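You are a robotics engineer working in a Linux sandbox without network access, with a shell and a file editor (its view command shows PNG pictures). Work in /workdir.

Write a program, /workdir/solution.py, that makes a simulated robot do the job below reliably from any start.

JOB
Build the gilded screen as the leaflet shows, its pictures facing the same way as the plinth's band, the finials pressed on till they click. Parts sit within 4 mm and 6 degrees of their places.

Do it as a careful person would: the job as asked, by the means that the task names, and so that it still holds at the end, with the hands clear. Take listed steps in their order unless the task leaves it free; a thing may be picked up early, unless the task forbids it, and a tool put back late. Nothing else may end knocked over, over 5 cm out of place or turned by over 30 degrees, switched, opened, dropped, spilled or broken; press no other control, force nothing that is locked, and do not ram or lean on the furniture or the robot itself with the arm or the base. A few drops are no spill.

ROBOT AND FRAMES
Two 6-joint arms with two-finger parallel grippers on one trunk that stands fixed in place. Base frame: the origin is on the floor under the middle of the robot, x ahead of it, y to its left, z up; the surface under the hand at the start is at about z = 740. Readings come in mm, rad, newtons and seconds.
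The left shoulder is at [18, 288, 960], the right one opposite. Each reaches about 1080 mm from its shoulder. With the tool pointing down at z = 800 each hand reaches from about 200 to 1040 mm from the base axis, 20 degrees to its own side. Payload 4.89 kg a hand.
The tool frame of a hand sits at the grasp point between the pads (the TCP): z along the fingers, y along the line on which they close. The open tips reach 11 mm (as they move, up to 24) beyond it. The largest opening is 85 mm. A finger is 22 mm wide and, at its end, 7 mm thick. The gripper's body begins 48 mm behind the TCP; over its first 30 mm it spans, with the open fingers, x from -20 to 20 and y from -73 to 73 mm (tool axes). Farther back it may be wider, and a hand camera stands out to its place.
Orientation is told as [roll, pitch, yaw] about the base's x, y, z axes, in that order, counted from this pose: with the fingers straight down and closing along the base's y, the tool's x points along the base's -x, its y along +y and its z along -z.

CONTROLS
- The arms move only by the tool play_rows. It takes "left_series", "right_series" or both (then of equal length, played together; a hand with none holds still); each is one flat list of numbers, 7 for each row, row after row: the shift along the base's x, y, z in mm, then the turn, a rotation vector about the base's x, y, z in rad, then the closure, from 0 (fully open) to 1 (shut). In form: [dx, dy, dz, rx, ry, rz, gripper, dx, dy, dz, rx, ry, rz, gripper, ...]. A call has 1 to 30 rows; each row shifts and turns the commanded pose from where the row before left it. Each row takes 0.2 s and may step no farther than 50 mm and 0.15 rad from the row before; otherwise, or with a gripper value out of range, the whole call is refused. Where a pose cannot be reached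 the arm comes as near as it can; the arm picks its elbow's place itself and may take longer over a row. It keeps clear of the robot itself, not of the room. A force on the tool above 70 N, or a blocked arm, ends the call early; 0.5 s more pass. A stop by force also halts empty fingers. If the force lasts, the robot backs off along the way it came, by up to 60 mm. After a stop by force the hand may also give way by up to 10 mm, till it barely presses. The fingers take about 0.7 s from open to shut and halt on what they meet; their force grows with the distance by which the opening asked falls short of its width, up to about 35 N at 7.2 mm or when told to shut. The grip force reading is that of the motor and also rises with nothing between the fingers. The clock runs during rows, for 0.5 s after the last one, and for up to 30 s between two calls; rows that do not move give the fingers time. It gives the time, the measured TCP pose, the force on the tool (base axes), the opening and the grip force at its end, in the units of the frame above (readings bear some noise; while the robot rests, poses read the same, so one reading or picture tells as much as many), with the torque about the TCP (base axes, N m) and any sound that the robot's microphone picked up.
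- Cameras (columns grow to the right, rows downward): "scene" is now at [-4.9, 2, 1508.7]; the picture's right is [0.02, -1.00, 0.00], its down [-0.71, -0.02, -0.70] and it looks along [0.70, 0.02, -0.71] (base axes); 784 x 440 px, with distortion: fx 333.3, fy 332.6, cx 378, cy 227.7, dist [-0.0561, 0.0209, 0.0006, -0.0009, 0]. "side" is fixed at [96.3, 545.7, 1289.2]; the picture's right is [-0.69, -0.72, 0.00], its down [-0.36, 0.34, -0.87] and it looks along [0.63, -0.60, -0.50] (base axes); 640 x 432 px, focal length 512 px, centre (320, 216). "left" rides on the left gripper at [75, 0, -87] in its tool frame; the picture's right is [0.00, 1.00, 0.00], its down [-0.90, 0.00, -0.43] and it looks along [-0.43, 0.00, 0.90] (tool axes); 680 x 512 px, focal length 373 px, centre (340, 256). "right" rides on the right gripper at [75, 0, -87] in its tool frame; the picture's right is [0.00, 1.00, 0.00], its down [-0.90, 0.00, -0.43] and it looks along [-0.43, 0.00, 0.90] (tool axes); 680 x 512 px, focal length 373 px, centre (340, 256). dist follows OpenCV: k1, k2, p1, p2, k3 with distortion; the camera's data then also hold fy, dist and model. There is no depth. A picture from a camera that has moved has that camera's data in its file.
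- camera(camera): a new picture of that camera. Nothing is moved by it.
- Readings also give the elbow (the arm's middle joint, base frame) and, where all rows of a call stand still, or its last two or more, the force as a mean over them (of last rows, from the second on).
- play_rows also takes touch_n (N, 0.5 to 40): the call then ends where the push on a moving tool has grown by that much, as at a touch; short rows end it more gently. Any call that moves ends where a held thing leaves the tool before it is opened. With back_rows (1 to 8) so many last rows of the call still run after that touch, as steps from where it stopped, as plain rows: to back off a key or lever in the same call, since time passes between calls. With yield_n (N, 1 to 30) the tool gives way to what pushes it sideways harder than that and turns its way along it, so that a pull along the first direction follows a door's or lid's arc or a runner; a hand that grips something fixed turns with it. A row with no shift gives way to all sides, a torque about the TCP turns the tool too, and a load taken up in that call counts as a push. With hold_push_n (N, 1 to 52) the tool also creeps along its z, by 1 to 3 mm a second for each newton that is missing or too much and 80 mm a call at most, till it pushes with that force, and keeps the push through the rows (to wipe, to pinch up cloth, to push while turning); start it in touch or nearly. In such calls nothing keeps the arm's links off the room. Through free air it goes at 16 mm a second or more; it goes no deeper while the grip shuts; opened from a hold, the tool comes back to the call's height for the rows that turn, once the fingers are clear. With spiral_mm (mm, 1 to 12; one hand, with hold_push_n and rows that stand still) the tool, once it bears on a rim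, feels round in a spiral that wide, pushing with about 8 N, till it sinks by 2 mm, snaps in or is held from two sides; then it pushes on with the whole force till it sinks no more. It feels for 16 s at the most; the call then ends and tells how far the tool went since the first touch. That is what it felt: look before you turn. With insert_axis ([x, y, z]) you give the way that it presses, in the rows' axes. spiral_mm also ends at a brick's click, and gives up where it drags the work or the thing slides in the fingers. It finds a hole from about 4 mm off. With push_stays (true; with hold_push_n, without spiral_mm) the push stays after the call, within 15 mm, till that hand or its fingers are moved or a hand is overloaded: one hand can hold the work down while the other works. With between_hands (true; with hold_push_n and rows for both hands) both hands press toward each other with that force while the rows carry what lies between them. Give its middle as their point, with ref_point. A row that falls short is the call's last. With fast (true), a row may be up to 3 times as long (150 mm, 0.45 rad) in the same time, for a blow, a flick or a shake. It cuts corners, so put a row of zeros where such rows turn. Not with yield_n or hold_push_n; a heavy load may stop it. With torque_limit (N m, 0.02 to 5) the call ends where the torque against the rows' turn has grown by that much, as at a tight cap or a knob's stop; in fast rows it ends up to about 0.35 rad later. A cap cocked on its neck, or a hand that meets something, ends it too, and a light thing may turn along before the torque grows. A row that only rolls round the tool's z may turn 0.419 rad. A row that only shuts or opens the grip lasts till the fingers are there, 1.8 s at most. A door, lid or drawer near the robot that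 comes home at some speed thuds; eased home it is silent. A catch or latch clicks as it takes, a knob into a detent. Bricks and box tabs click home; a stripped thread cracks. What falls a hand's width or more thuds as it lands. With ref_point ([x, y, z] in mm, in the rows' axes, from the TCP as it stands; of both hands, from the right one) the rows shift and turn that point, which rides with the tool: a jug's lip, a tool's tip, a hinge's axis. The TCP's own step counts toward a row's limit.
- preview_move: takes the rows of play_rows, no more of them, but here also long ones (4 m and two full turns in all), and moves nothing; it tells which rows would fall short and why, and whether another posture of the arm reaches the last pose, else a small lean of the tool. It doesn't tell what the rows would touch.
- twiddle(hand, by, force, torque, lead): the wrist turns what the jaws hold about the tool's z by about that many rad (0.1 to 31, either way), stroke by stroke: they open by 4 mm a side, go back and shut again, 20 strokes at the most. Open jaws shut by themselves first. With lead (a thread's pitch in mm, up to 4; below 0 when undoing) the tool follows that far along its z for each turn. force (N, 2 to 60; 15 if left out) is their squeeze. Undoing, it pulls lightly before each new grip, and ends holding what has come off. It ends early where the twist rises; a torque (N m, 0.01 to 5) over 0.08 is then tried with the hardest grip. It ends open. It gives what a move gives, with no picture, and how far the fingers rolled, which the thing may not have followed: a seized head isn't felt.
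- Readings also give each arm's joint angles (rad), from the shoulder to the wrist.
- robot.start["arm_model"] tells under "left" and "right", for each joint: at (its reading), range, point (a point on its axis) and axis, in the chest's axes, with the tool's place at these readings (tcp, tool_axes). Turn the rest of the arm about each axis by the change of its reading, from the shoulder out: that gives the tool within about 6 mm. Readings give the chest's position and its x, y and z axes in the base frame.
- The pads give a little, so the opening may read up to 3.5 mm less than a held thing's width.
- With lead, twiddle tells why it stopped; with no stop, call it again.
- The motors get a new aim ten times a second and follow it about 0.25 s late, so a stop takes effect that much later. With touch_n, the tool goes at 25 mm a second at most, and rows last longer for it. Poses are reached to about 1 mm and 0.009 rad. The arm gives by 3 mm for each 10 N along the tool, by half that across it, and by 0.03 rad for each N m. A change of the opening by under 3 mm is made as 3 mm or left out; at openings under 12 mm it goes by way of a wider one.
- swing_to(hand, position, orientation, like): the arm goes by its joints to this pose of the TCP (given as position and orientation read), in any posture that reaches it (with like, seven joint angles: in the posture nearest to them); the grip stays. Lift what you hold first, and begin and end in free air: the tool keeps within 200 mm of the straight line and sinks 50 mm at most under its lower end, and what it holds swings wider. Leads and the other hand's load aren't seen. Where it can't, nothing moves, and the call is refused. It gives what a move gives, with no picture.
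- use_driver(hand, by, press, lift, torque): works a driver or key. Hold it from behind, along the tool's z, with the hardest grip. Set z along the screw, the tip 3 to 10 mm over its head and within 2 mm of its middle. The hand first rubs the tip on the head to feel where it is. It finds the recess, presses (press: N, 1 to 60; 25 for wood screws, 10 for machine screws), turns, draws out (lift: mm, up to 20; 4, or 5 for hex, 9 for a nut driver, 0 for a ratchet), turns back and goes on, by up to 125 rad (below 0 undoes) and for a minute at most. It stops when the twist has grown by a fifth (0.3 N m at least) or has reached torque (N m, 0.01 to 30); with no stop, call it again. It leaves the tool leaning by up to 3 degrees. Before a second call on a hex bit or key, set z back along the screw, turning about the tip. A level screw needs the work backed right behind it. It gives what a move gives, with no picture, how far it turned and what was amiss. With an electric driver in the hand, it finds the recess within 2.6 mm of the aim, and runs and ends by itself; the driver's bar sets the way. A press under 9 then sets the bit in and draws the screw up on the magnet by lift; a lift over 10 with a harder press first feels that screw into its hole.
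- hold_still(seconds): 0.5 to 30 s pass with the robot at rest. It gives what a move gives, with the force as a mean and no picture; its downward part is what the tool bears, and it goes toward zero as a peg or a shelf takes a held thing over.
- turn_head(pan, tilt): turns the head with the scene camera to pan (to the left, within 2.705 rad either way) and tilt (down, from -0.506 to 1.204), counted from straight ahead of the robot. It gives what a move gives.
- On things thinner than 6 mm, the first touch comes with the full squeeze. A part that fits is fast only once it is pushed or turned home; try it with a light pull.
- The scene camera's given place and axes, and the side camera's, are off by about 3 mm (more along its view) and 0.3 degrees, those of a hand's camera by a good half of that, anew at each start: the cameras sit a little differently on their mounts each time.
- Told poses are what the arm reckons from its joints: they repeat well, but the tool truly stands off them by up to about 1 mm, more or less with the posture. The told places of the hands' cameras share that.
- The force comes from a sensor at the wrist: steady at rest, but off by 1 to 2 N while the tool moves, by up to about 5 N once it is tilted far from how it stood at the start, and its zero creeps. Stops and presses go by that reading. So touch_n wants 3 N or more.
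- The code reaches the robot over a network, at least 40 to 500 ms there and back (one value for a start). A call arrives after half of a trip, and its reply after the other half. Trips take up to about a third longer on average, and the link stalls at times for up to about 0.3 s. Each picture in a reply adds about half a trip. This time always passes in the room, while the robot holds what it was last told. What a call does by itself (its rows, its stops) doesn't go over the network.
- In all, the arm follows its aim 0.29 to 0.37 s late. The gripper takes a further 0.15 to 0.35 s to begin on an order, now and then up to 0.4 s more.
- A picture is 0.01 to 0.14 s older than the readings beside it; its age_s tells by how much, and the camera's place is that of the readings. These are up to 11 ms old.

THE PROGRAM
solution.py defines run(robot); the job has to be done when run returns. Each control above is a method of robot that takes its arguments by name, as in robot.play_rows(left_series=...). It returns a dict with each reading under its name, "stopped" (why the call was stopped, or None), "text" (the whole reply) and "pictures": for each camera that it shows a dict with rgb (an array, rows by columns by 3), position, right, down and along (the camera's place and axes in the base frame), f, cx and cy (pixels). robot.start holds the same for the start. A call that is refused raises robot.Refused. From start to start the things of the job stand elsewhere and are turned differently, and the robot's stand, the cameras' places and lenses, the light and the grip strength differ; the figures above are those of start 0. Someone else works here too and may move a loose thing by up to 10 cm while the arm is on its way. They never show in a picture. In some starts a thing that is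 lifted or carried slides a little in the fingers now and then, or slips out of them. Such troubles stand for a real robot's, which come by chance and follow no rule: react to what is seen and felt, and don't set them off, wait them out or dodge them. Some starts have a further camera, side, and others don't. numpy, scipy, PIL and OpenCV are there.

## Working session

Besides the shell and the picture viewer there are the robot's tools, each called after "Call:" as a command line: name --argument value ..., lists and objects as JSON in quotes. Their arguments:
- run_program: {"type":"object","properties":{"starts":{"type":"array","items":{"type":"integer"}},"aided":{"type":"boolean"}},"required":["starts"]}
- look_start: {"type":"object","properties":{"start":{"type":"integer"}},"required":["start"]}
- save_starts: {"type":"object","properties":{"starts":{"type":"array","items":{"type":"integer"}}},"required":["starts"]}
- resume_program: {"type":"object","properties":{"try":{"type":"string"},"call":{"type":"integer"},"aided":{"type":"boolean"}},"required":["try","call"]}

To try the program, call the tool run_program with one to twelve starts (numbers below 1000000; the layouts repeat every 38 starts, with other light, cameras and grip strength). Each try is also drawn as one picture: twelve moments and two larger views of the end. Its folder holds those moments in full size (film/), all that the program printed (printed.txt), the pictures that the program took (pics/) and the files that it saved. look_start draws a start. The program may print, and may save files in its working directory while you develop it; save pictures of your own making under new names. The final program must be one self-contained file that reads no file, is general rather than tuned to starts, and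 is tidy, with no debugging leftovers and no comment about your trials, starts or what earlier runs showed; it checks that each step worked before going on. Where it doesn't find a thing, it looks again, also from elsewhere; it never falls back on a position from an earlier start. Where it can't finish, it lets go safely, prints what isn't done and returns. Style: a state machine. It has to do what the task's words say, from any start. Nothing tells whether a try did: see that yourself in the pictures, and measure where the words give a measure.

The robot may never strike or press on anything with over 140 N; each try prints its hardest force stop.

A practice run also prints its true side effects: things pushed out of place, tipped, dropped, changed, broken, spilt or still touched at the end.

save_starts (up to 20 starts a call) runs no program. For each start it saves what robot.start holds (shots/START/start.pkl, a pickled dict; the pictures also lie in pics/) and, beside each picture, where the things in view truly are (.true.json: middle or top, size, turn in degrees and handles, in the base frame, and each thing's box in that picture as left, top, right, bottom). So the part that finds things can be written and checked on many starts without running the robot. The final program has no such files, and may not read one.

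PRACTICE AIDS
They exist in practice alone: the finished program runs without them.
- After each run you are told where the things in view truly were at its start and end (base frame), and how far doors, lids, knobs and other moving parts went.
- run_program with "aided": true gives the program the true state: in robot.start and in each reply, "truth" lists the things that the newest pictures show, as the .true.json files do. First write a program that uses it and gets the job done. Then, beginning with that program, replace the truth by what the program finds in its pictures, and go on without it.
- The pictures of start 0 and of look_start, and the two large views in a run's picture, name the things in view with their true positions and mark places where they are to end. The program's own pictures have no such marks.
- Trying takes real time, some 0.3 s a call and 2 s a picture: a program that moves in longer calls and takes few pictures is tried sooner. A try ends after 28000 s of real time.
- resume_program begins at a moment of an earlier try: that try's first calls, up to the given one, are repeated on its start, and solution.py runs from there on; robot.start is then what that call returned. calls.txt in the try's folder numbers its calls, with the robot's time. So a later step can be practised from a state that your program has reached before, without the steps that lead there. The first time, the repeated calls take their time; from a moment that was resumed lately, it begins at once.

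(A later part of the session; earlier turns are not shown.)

```bash
cd /workdir && cat src/d_parts.py && cat dv.py && cat endv2.py
```

```text
# ------------------------------------------------------------------ the kit

# The jig's frame lies in the middle of the plinth's top; the band faces its -x.
PITCH = 82.0
POST_YS = PITCH * np.array([-1.5, -0.5, 0.5, 1.5])
BAY_YS = PITCH * np.array([-1.0, 0.0, 1.0])
BOARD_TOP, TABLE_TOP = -30.0, -42.0


def frame_marks(corner, first, second, step=2.0):
    """The four sides of a rectangle."""
    corners = np.array(corner, float) + np.array([0 * first, first, first + second, second, 0 * first])
    return np.vstack([line(a, b, step) for a, b in zip(corners, corners[1:])])


def spots(middle, *ranges):
    return np.array(middle, float) + lattice(*ranges)


PLINTH = Shape([box((-50, 50), (-150, 150), (BOARD_TOP, 0))],
               marks=[frame_marks((-8.6, y - 6.1, 0), 17.2 * X, 12.2 * Y, 1.2) for y in POST_YS]
               + [frame_marks((-50, -140, -20), 280 * Y, 16 * Z, 8)],
               cores=[box((x - 12, x + 12), (y - 19, y + 19), (BOARD_TOP, BOARD_TOP + 6))
                      for x in (-48, 48) for y in (-141, 141)])
BOARD = box((-168, 130), (-395, 400), (TABLE_TOP - 100, BOARD_TOP))
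UNSEEN_POSTS = box((40, 130), (-395, 400), (BOARD_TOP, 160))
CLUTTER = [box((-130, 130), (y, 1200), (TABLE_TOP, TABLE_TOP + height)) for y, height in ((465, 55), (495, 115))]
UNSEEN = box((350, 1500), (-1200, 1200), (0, 960))
TABLE = box((-600, 900), (-1200, 1200), (TABLE_TOP - 100, TABLE_TOP))
LEAFLET = Shape(marks=[frame_marks((0, -210, 0), 420 * Y, 297 * Z, 8)],
                hull=[box((-12, 110), (-228, 228), (-30, 315))])


class Grasp:
    """A pose of the tool in a part's frame, with the part's width there and a cost."""

    def __init__(self, tool, width, cost):
        self.tool, self.width, self.cost = tool, width, cost


def pinch(closing, width, anchors, bites, cost=0.0, count=24):
    """Grasps that close along one axis of a part, coming from all round that axis.

    Each anchor is (point, cost); each bite is (how far the tips reach past the point, how far
    the point lies beside the pads' middle, cost).
    """
    first = -Z if abs(closing[2]) < 0.5 else X
    grasps = []
    for angle, side, (point, far), (depth, aside, poor) in itertools.product(
            np.arange(count) * 2 * np.pi / count, (1, -1), anchors, bites):
        tool = facing(point, apply(spin(closing, angle), first), side * closing)
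        grasps.append(Grasp(tool @ pose((aside, 0, depth - finger_tip(width))), width, cost + far + poor))
    return grasps


class Rest:
    """A way in which a part stands or lies, with a point of it that then shows a telling paint.

    A propped part has one end up on something else.
    """

    def __init__(self, turn, height, paint, key, holder=(), fallen=False, propped=False):
        self.frame = shifted(turn, -apply(turn, key))
        self.key_height = height - self.frame[2, 3]
        self.paint, self.holder, self.fallen = paint, list(holder), fallen
        self.steady = not holder and not propped
        self.doubt = 0.1 if fallen else -0.05 if holder else 0


class Kind:
    """One sort of part, in the frame that it has in the finished screen.

    paints:  (paint, points, normal) of its faces
    rests:   the ways in which it can stand or lie, the usual one first
    twins:   the turns that leave it looking the same
    stroke:  how far above its seat it first meets what takes it
    sinks:   how far it may slide down its grooves by itself where the hand can't follow
    peek:    how far in front of its slot it is first held, since it hides the slot from its hand
    motif:   points that its picture covers, and leaves bare when it is upside down
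    """

    def __init__(self, name, count, shape, paints, rests, grasps, twins, stroke, sinks=0, peek=0, motif=()):
        self.name, self.count, self.shape, self.paints = name, count, shape, paints
        self.rests, self.grasps, self.twins = rests, grasps, twins
        self.stroke, self.sinks, self.peek, self.motif = stroke, sinks, peek, motif
        self.two_faced = any(normal is None or normal[0] > 0 for _, _, normal in paints)
        self.centre = shape.hull[0][0][:3, 3]
        self.radius = norm(shape.hull[0][1])
        points = corners(shape.hull)
        self.sole = points[points[:, 2] < points[:, 2].min() + 1]

    def lookalikes(self, frame):
        """A pose and those that look much the same from afar."""
        if self is FINIAL:
            return [about(frame, self.centre, turn * np.pi / 4 * Z) for turn in range(8)]
        if self is RAIL:
            rolled = [about(frame, self.centre, side * QUARTER * frame[:3, 1]) for side in (-1, 1)]
            return [frame, max(rolled, key=lambda other: other[2, 2])]
        return [frame]

    def rolls(self, frame):
        return self is FINIAL and abs(frame[2, 2]) < 0.7

    def unrolled(self, frame):
        """The same pose, but with its y level if the part looks the same however it is rolled."""
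        return facing(frame[:3, 3], frame[:3, 2], cross(Z, frame[:3, 2])) if self.rolls(frame) else frame

    def righting(self, frame):
        """The smallest turn after which the part would rest on a level surface."""
        if self.rolls(frame):
            return unit(cross(Z, frame[:3, 2])) * (FINIAL_LEAN - angle_between(frame[:3, 2], Z))
        up = max(frame[:3, :3].T, key=lambda axis: abs(axis[2]))
        return cross(up, Z) * np.sign(up[2])

    def levers(self, frame, axes):
        """How far the part reaches out from each of three axes through its centre."""
        arms = (corners(self.shape.hull) - self.centre) @ frame[:3, :3].T
        return np.array([np.linalg.norm(np.cross(arms, axis), axis=1).max() for axis in axes[:3, :3].T])

    def sigma(self, frame, level, upright):
        """Bounds on shifts and turns for a part whose ends are unsure by so many mm."""
        turns = np.array([upright, upright, level]) / self.levers(frame, UPRIGHT)
        return np.array([level, level, upright, *np.minimum(turns, 0.15)])

    def slack(self, scale):
        """Bounds on how the part may have slid between the pads, along and about the tool's axes."""
        rocking = 0.06 if self is FINIAL else 0.01
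        return np.array([3 * scale, 0.5, 3 * scale, rocking, 0.06 * scale, rocking])

    def moved(self, first, second):
        """How far the ends of the part have moved between two poses; a finial may have rolled."""
        points = [(0, 0, 0), (0, 0, 35)] if self is FINIAL else corners(self.shape.hull)
        return np.linalg.norm(apply(first, points) - apply(second, points), axis=1).max()


UPRIGHT, HALF_TURN = np.eye(4), spin(Z, np.pi)
ON_BACK, ON_FACE = spin(Y, QUARTER), spin(Y, -QUARTER)
FINIAL_LEAN = 1.484
LOW_BITES = [(0, 0), (4, 0.5), (-4, 0.5)]


def bites(*depths):
    """Bites of these depths, the first being the best, in the pads' middle or beside it."""
    return [(depth, aside, 0.4 * rank + cost) for rank, depth in enumerate(depths)
            for aside, cost in LOW_BITES]


def post():
    flanges = [box(side * np.array(x), (-11, 11), z) for side in (-1, 1)
               for x, z in (((4.7, 11), (0, 124)), ((7, 11), (124, 130)))]
    shape = Shape(flanges + [box((-4.7, 4.7), (-6, 6), (0, 130)), box((-8, 8), (-5.5, 5.5), (-20, 0))],
                  [Lathe([(130, 0), (130, 4), (156, 4), (160, 2.2), (160, 0)], count=10)],
                  [line((x, y, 6), (x, y, 125), 4) for x in (-11, 11) for y in (-6.25, 6.25)],
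                  hull=[box((-11, 11), (-11, 11), (0, 130)), box((-4, 4), (-4, 4), (130, 160)),
                        box((-8, 8), (-5.5, 5.5), (-20, 0))])
    paints = [('gilt', spots((0, 0, 146), (Z, 8, 4)), None)]
    paints += [('gilt', spots((11 * side, 0, 70), (Z, 45, 15)), side * X) for side in (-1, 1)]
    anchors = [((0, 0, z), cost) for z, cost in ((116, 0), (100, 1), (65, 2), (30, 3))]
    return Kind('post', 4, shape, paints,
                [Rest(UPRIGHT, 26, 'gilt', (-11, 0, 45), [box((-22, 22), (-28, 28), (-26, 0))]),
                 Rest(UPRIGHT, 20, 'gilt', (0, 0, 146), fallen=True),
                 *(Rest(spin(axis, QUARTER), 11, 'gilt', (0, 0, 146), fallen=True) for axis in (Y, X)),
                 *(Rest(spin(heading(roll), QUARTER + slant), height, 'gilt', (0, 0, 146), fallen=True, propped=True)
                   for roll in np.arange(4) * np.pi / 4 for slant, height in ((0.17, 36), (-0.17, 12), (-0.17, -18)))],
                pinch(X, 22, anchors, bites(20, 9)) + pinch(Y, 22, anchors, bites(20, 9), 1.0),
                [UPRIGHT, HALF_TURN], stroke=20)


def panel(name, count, paint, height, stroke, sinks, stripes=(), rear='pale', plain=(-27, 27), motif=()):
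    shape = Shape([box((-4, 4), (-34, 34), (0, height))],
                  marks=[line((-4, y, 2), (-4, y, height - 2), 3) for y in (-32, 32)]
                  + [line((-4, -30, z), (-4, 30, z), 4) for z in stripes])
    face = np.vstack([spots((-4, y, height / 2 + 4), (Z, height / 2 - 12, 4)) for y in plain])
    top = [((0, y, height), abs(y) / 5) for y in (0, -6, 6)]
    grasps = (pinch(X, 8, top, [(20, 0, 0), (13, 0, 0.3), (10, 0, 0.8)], count=72)
              + pinch(X, 8, [((0, -22, height / 2), 0), ((0, 22, height / 2), 0), ((0, 0, 8), 0)],
                      [(10, 0, 0)], 2.0)
              + pinch(Y, 68, [((0, 0, z), 0) for z in (12, height / 2, height - 12)],
                      [(12, 0, 0), (2.8, 0, 1.0)], 2.0))
    key = (-4, 24, height - 13)
    return Kind(name, count, shape, [(paint, face, -X)] + [(paint, face * (-1, 1, 1), X)] * (rear == paint),
                [Rest(UPRIGHT, 4, paint, key, [box((-12, 12), (-42.5, 42.5), (-4, 12))]),
                 Rest(UPRIGHT, 0, paint, key, fallen=True), Rest(ON_BACK, 4, paint, key, fallen=True),
                 Rest(ON_FACE, 4, rear, (4, 0, height / 2), fallen=True)],
                grasps, [UPRIGHT], stroke, sinks, motif=[(-4, side * y, z) for y, z in motif for side in (-1, 1)])


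def rail():
    shape = Shape([box((-9, 9), (-28, 28), (0, 16)), box((-4, 4), (-34, 34), (0, 16))],
                  marks=[circle(2, pose((x, y, 8), QUARTER * Y), 4) for x in (-9, 9)
                         for y in np.arange(-3, 4) * 7.5])
    along = [((0, y, 8), abs(y) / 8) for y in (0, -17, 17)]
    paints = [('shiny', spots((6.5 * side, 0, 8 + 8 * up), (Y, 20, 10)), up * Z) for side in (-1, 1) for up in (-1, 1)]
    paints += [('shiny', spots((9 * side, 0, z), (Y, 20, 10)), side * X) for side in (-1, 1) for z in (3.5, 12.5)]
    paints += [('ruby', spots((9 * side, 0, 8), (Y, 22.5, 7.5)), side * X) for side in (-1, 1)]
    return Kind('rail', 3, shape, paints,
                [Rest(UPRIGHT, 0, 'shiny', (0, 0, 8)), Rest(ON_BACK, 9, 'shiny', (0, 0, 8)),
                 Rest(spin(X, 0.33), 8.5, 'shiny', (0, 0, 8), propped=True)],
                pinch(X, 18, along, bites(5.5, 2.5, -1)) + pinch(Z, 16, along, bites(6.5, 3, 0), 0.5)
                + pinch(Y, 68, along[:1], bites(5.5, 2.5, -1), 1.5),
                [UPRIGHT, HALF_TURN], stroke=90, sinks=22)


def beam():
    marks = [circle(4.55, pose((0, y, 18)), 14) for y in POST_YS]
    marks.append(frame_marks((-4.3, -12.25, 18), 8.6 * X, 24.5 * Y, 1.5))
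    along = [((0, y, 9), abs(y) / 15) for y in (0, -15, 15, -40, 40, -70, 70)]
    return Kind('beam', 1, Shape([box((-14, 14), (-145, 145), (0, 18))], marks=marks),
                [('dark', spots((0, 0, 9) + 9 * side * Z, (X, 9, 9), (Y, 120, 30)), side * Z) for side in (-1, 1)],
                [Rest(UPRIGHT, 0, 'dark', (0, 22, 18)), Rest(ON_BACK, 14, 'gilt', (-14, 0, 9), fallen=True)],
                pinch(X, 28, along, bites(6.5, 3.5, 0, -4.2)) + pinch(Z, 18, along, bites(11, 4), 0.5),
                [UPRIGHT, HALF_TURN], stroke=30, peek=45)


def finial():
    profile = [(0, 0), (0, 9), (12, 9), (15, 10.1), (18.5, 10.4), (21.5, 10.1), (26, 7.7), (30, 4.7), (35, 0)]
    shape = Shape(lathes=[Lathe(profile)], marks=[circle(4.1, UPRIGHT, 14)], cores=[box((-6, 6), (-6, 6), (0, 20))],
                  hull=[box((-9.5, 9.5), (-9.5, 9.5), (0, 27)), box((-4, 4), (-4, 4), (27, 35))])
    round_bites = [(8.7, 0, 0), (14, 0, 0.1), (6, 0, 0.8)] + [
        (depth, side * aside, cost) for depth, aside, cost in ((7, 2.5, 0.3), (6.2, 5, 0.7)) for side in (-1, 1)]
    grasps = [grasp for angle in np.arange(12) * np.pi / 12
              for grasp in pinch(heading(angle), 20.8, [((0, 0, 18), 0)], round_bites)]
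    grasps += pinch(Z, 35, [((0, 0, 17.5), 0)], bites(8, 6) + [(6, 7, 1), (6, -7, 1)], 2.0)
    return Kind('finial', 4, shape, [('shiny', spots((0, 0, 15), (Z, 8, 8), (X, 4, 4), (Y, 4, 4)), None)],
                [Rest(spin(Y, FINIAL_LEAN), 9, 'gilt', (0, 0, 15)), Rest(UPRIGHT, 0, 'gilt', (0, 0, 15))],
                grasps, [spin(Z, angle) for angle in np.arange(24) * np.pi / 12], stroke=12)


def crest():
    sun, tenon = pose((0, 0, 28.5), QUARTER * Y), box((-4, 4), (-12, 12), (-12, 0))
    turns = [sun @ spin(Z, angle) for angle in np.arange(12) * np.pi / 6]
    rays = [line(apply(turn, (12.5, 2.3 * side, face)), apply(turn, (20, 0.2 * side, face)))
            for turn in turns for side in (-1, 1) for face in (-4, 4)]
    shape = Shape([box((-4.5, 4.5), (-20, 20), (0, 7.5)), tenon],
                  [Lathe([(-4, 0), (-4, 25), (4, 25), (4, 0)], sun, 60)],
                  rays, [box((-24, 24), (-6.4, 6.4), (-4, 4), turn) for turn in turns[:6]],
                  hull=[box((-4, 4), (-25, 25), (0, 53.5)), tenon])
    rim = circle(23, sun, 8)[:, :3]
    disc = [((0, 0, 28.5), 0)]
    return Kind('crest', 1, shape, [('gilt', rim, None)],
                [Rest(UPRIGHT, 17, 'gilt', (0, 0, 51), [box((-12, 12), (-21, 21), (-17, 0))]),
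                 Rest(UPRIGHT, 12, 'gilt', (0, 0, 51), fallen=True), Rest(ON_BACK, 4, 'gilt', (0, 0, 51), fallen=True),
                 Rest(spin(X, -1.382), 19.6, 'gilt', (0, -22, 32.5), fallen=True)],
                pinch(X, 8, disc, [(-3, 0, 0), (-15.5, 0, 1)]) + pinch(Y, 50, disc, [(2.8, 0, 0), (10, 0, 0)], 2.0),
                [UPRIGHT], stroke=12, peek=30)


POST, RAIL, BEAM, FINIAL, CREST = post(), rail(), beam(), finial(), crest()
GREEN = panel('green panel', 3, 'green', 40, stroke=130, sinks=40, stripes=(34, 36.5), rear='green', plain=(-22, 0, 22))
LILY, OLIVE, STAR = (panel(name, 1, paint, 73, stroke=74, sinks=0, motif=motif) for name, paint, motif in (
    ('lily panel', 'red', [(13, 44), (17, 45), (13, 48), (13, 41), (3.5, 56), (3.5, 60)]),
    ('olive panel', 'gilt', [(19, 49), (16, 47), (14, 42), (9.5, 56), (9, 52), (12, 38)]),
    ('star panel', 'blue', [(10, 42), (13, 42), (15, 42), (6, 48), (0.5, 55), (0.5, 58)])))
KINDS = [POST, GREEN, LILY, STAR, OLIVE, CREST, BEAM, RAIL, FINIAL]


class Slot:
    """A place in the screen; its anchors are the slots of the parts that take this one."""

    def __init__(self, kind, y, z, anchors=()):
        self.kind, self.seat, self.anchors = kind, pose((0, y, z)), anchors
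        self.joint = np.array([0, y, z + kind.stroke + kind.sole[0, 2]])
        self.filled = False


def leaflet_steps():
    """The slots, step by step as the leaflet shows them."""
    posts = [Slot(POST, y, 0) for y in POST_YS]
    top = Slot(BEAM, 0, 130, posts)
    greens, rails, pictures = ([Slot(kind, y, z, posts[i:i + 2]) for i, (y, kind) in enumerate(zip(BAY_YS, kinds))]
                               for z, kinds in ((0, [GREEN] * 3), (40, [RAIL] * 3), (56, [STAR, OLIVE, LILY])))
    finials = [Slot(FINIAL, y, 148, [anchor]) for y, anchor in zip(POST_YS, posts)]
    return [posts, greens, rails, pictures, [top], finials, [Slot(CREST, 0, 148, [top])]]
"""dev helpers: load the sources, draw overlays"""
import pickle,glob,json,os,sys,time
for f in sorted(glob.glob('/workdir/src/[a-y]_*.py')): exec(compile(open(f).read(),f,'exec'))
from mont import mont
_vi=View.__init__
def _v(s,p,*a,**k): _vi(s,p,*a,**k); s.rgb=p['rgb']
View.__init__=_v
def pic(path):
    if path.endswith('.pkl'):
        r=pickle.load(open(path,'rb')); return r['pictures'][list(r['pictures'])[0]]
    p=json.load(open(path[:-4]+'.json')); p['rgb']=cv2.imread(path)[:,:,::-1].copy(); return p
def overlay(view,items,s=3,crop=True,gamma=0.7,pad=25,blockers=()):
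    im=(np.power(view.rgb[:,:,::-1]/255.,gamma)*255).astype(np.uint8)
    im=cv2.resize(im,None,fx=s,fy=s,interpolation=cv2.INTER_CUBIC); allp=[]
    for sh,fr in items:
        pts,n=view.outline(sh,fr,blockers); px=view.project(apply(fr,pts)); allp.append(px)
        for u in px: cv2.circle(im,(int((u[0]*s-.5)*16),int((u[1]*s-.5)*16)),14,(255,255,0),-1,cv2.LINE_AA,4)
    allp=np.vstack(allp)
    if crop and len(allp):
        a=np.maximum(allp.min(0)-pad,0)*s; b=(allp.max(0)+pad)*s
        im=im[int(a[1]):int(b[1]),int(a[0]):int(b[0])]
    return im
import dev
def rp(v): return dict(position=v.eye,right=v.camera[:3,0],down=v.camera[:3,1],along=v.camera[:3,2],f=v.focal[0],cx=340,cy=256,rgb=v.rgb)
def toolpose(r,side): return pose(r[side+'_position'],Rotation.from_euler('xyz',r[side+'_orientation']).as_matrix()@np.diag([-1.,1,-1]))
def rct(v,F,o,u,w,ru,rv,s,gamma=0.6,grid=10): return dev.rect(rp(v),apply(F,o),F[:3,:3]@u,F[:3,:3]@w,ru,rv,s,gamma,grid)
"""endv2.py RUNPREFIX [starts]: the last two close pictures of each try, turned upright"""
from dv import *
ims=[]
for d in sorted(glob.glob(f'runs/{sys.argv[1]}_*')):
    if sys.argv[2:] and d[-3:] not in sys.argv[2:]: continue
    fs=sorted(glob.glob(d+'/pics/*.png'),key=lambda f:int(os.path.basename(f).split('_')[0]))
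    for f in fs[-2:]:
        p=pic(f); im=(255*(p['rgb'][:,:,::-1]/255.)**0.7).astype('uint8')
        r,dn=np.array(p['right']),np.array(p['down']); ang=np.degrees(np.arctan2(r[2],-dn[2]))
        M=cv2.getRotationMatrix2D((340,190),ang,0.75); M[:,2]+=(195-340,85-190)
        im=cv2.warpAffine(im,M,(390,250)); cv2.putText(im,d[-3:],(5,22),0,0.7,(0,255,255),2); ims.append(im)
mont(ims,'v/a.png',4,1,0)
```

```bash
cd /workdir && ls runs/038_start218/pics | grep png | tr '\n' ' ' && sed -n 1,400p runs/038_start218/calls.txt | cut -c1-110 | sed -n '230,340p'
```

```text
000_left.png 000_right.png 000_scene.png 000_side.png 001_left.png 003_right.png 008_scene.png 011_left.png 013_left.png 016_left.png 018_left.png 021_left.png 023_left.png 026_left.png 028_left.png 031_left.png 033_left.png 036_left.png 038_left.png 042_right.png 045_right.png 047_right.png 050_right.png 053_right.png 055_right.png 058_scene.png 061_left.png 067_left.png 078_left.png 079_right.png 086_left.png 087_right.png 094_left.png 095_right.png 102_left.png 107_left.png 118_left.png 119_right.png 125_left.png 126_right.png 132_left.png 133_right.png 139_left.png 145_left.png 154_left.png 155_right.png 159_left.png 160_right.png 167_left.png 168_right.png 173_left.png 178_left.png 187_left.png 188_right.png 193_left.png 194_right.png 202_left.png 203_right.png 209_left.png 212_left.png 223_left.png 224_right.png 228_left.png 229_right.png 237_left.png 238_right.png 246_left.png 248_left.png 250_left.png 252_left.png 255_left.png 257_left.png 259_left.png 261_left.png 264_left.png 266_left.png 268_left.png 270_left.png 274_right.png 276_right.png 278_right.png 280_right.png 283_right.png 285_right.png 287_scene.png 289_right.png 293_right.png 304_left.png 305_right.png 316_right.png 317_left.png 332_right.png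 333_left.png 336_right.png 337_left.png 339_right.png 340_left.png 346_right.png 347_left.png 355_right.png 359_right.png 361_right.png 363_right.png 366_right.png 370_right.png 374_left.png 377_left.png 391_right.png 393_right.png 395_right.png 398_right.png 403_left.png 406_left.png 415_left.png 416_right.png 419_left.png 420_right.png 428_left.png 429_right.png 433_right.png 436_right.png 440_left.png 442_left.png 445_left.png 448_left.png 453_left.png 456_left.png 467_left.png 468_right.png 472_left.png 473_right.png 479_left.png 480_right.png 487_left.png 490_left.png 493_left.png 498_left.png 506_right.png 507_left.png 517_left.png 518_right.png 531_left.png 532_right.png 536_left.png 537_right.png 545_left.png 546_right.png 553_left.png 556_left.png 563_left.png 566_left.png 575_left.png 577_right.png 580_left.png 581_right.png 588_left.png 589_right.png 594_right.png 597_right.png 610_right.png 611_left.png 614_right.png 615_left.png 622_right.png 623_left.png 630_right.png 633_right.png 645_right.png 646_left.png 650_right.png 651_left.png 657_right.png 658_left.png 665_right.png 668_right.png 678_right.png 679_left.png 682_right.png 683_left.png 686_right.png 687_left.png 694_right.png 695_left.png 699_left.png 702_left.png 711_left.png 712_right.png 715_left.png 716_right.png 723_left.png 724_right.png 729_left.png 732_left.png 740_left.png 741_right.png 745_left.png 746_right.png 752_left.png 753_right.png 760_left.png 763_left.png 772_left.png 773_right.png 776_left.png 777_right.png 784_left.png 785_right.png 789_right.png 792_right.png 802_right.png 803_left.png 806_right.png 807_left.png 815_right.png 816_left.png 820_left.png 825_left.png 834_left.png 835_right.png 841_left.png 842_right.png 850_left.png 851_right.png 856_right.png 860_right.png 870_right.png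 871_left.png 874_right.png 875_left.png 880_right.png 881_left.png 887_left.png 889_left.png 230 610.6 s play_rows
231 611.0 s camera
232 615.0 s play_rows
233 619.0 s play_rows
234 619.6 s camera
235 622.6 s play_rows
236 623.0 s camera
237 626.5 s play_rows
238 626.9 s camera
239 630.2 s play_rows
240 630.7 s camera
241 633.5 s play_rows
242 636.4 s play_rows
243 636.8 s camera
244 639.6 s play_rows
245 640.0 s camera
246 645.5 s play_rows
247 647.5 s camera
248 681.2 s play_rows
249 681.7 s camera
250 686.4 s play_rows
251 688.0 s play_rows
252 688.5 s camera
253 690.5 s play_rows
254 694.2 s play_rows
255 696.8 s play_rows
256 699.2 s play_rows
257 705.0 s play_rows
258 709.9 s play_rows
259 711.6 s play_rows
260 713.9 s play_rows
261 719.8 s play_rows
262 720.3 s camera
263 721.2 s camera
264 724.6 s play_rows
265 728.3 s play_rows
266 730.4 s play_rows
267 732.3 s play_rows
268 736.8 s play_rows
269 742.1 s play_rows
270 746.5 s play_rows
271 749.5 s play_rows
272 751.5 s play_rows
273 756.4 s play_rows
274 756.9 s camera
275 757.8 s camera
276 761.2 s play_rows
277 764.9 s play_rows
278 766.7 s play_rows
279 768.6 s play_rows
280 773.0 s play_rows
281 779.5 s play_rows
282 786.9 s play_rows
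283 788.6 s play_rows
284 790.8 s play_rows
285 797.1 s play_rows
286 800.0 s play_rows
287 801.9 s play_rows
288 802.3 s camera
289 803.1 s camera
290 806.8 s play_rows
291 809.7 s play_rows
292 810.1 s camera
293 811.0 s camera
294 814.8 s play_rows
295 815.3 s camera
296 816.1 s camera
297 821.9 s play_rows
298 827.5 s play_rows
299 830.0 s play_rows
300 831.7 s play_rows
301 836.2 s play_rows
302 836.7 s camera
303 837.6 s camera
304 844.2 s play_rows
305 847.8 s play_rows
306 850.8 s play_rows
307 853.3 s play_rows
308 857.6 s play_rows
309 859.3 s play_rows
310 859.8 s camera
311 866.3 s play_rows
312 868.4 s play_rows
313 872.3 s play_rows
314 872.8 s camera
315 876.1 s play_rows
316 876.7 s camera
317 880.2 s play_rows
318 880.6 s camera
319 883.1 s play_rows
320 885.5 s play_rows
321 886.0 s camera
322 891.2 s play_rows
323 913.0 s play_rows
324 913.4 s camera
325 947.1 s play_rows
326 954.0 s play_rows
327 954.5 s camera
328 960.9 s play_rows
329 962.8 s play_rows
330 963.3 s camera
331 966.7 s play_rows
332 970.4 s play_rows
333 972.9 s play_rows
334 975.4 s play_rows
335 977.6 s play_rows
336 983.9 s play_rows
337 989.0 s play_rows
338 991.0 s play_rows
339 995.5 s play_rows
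340 1002.0 s play_rows
```

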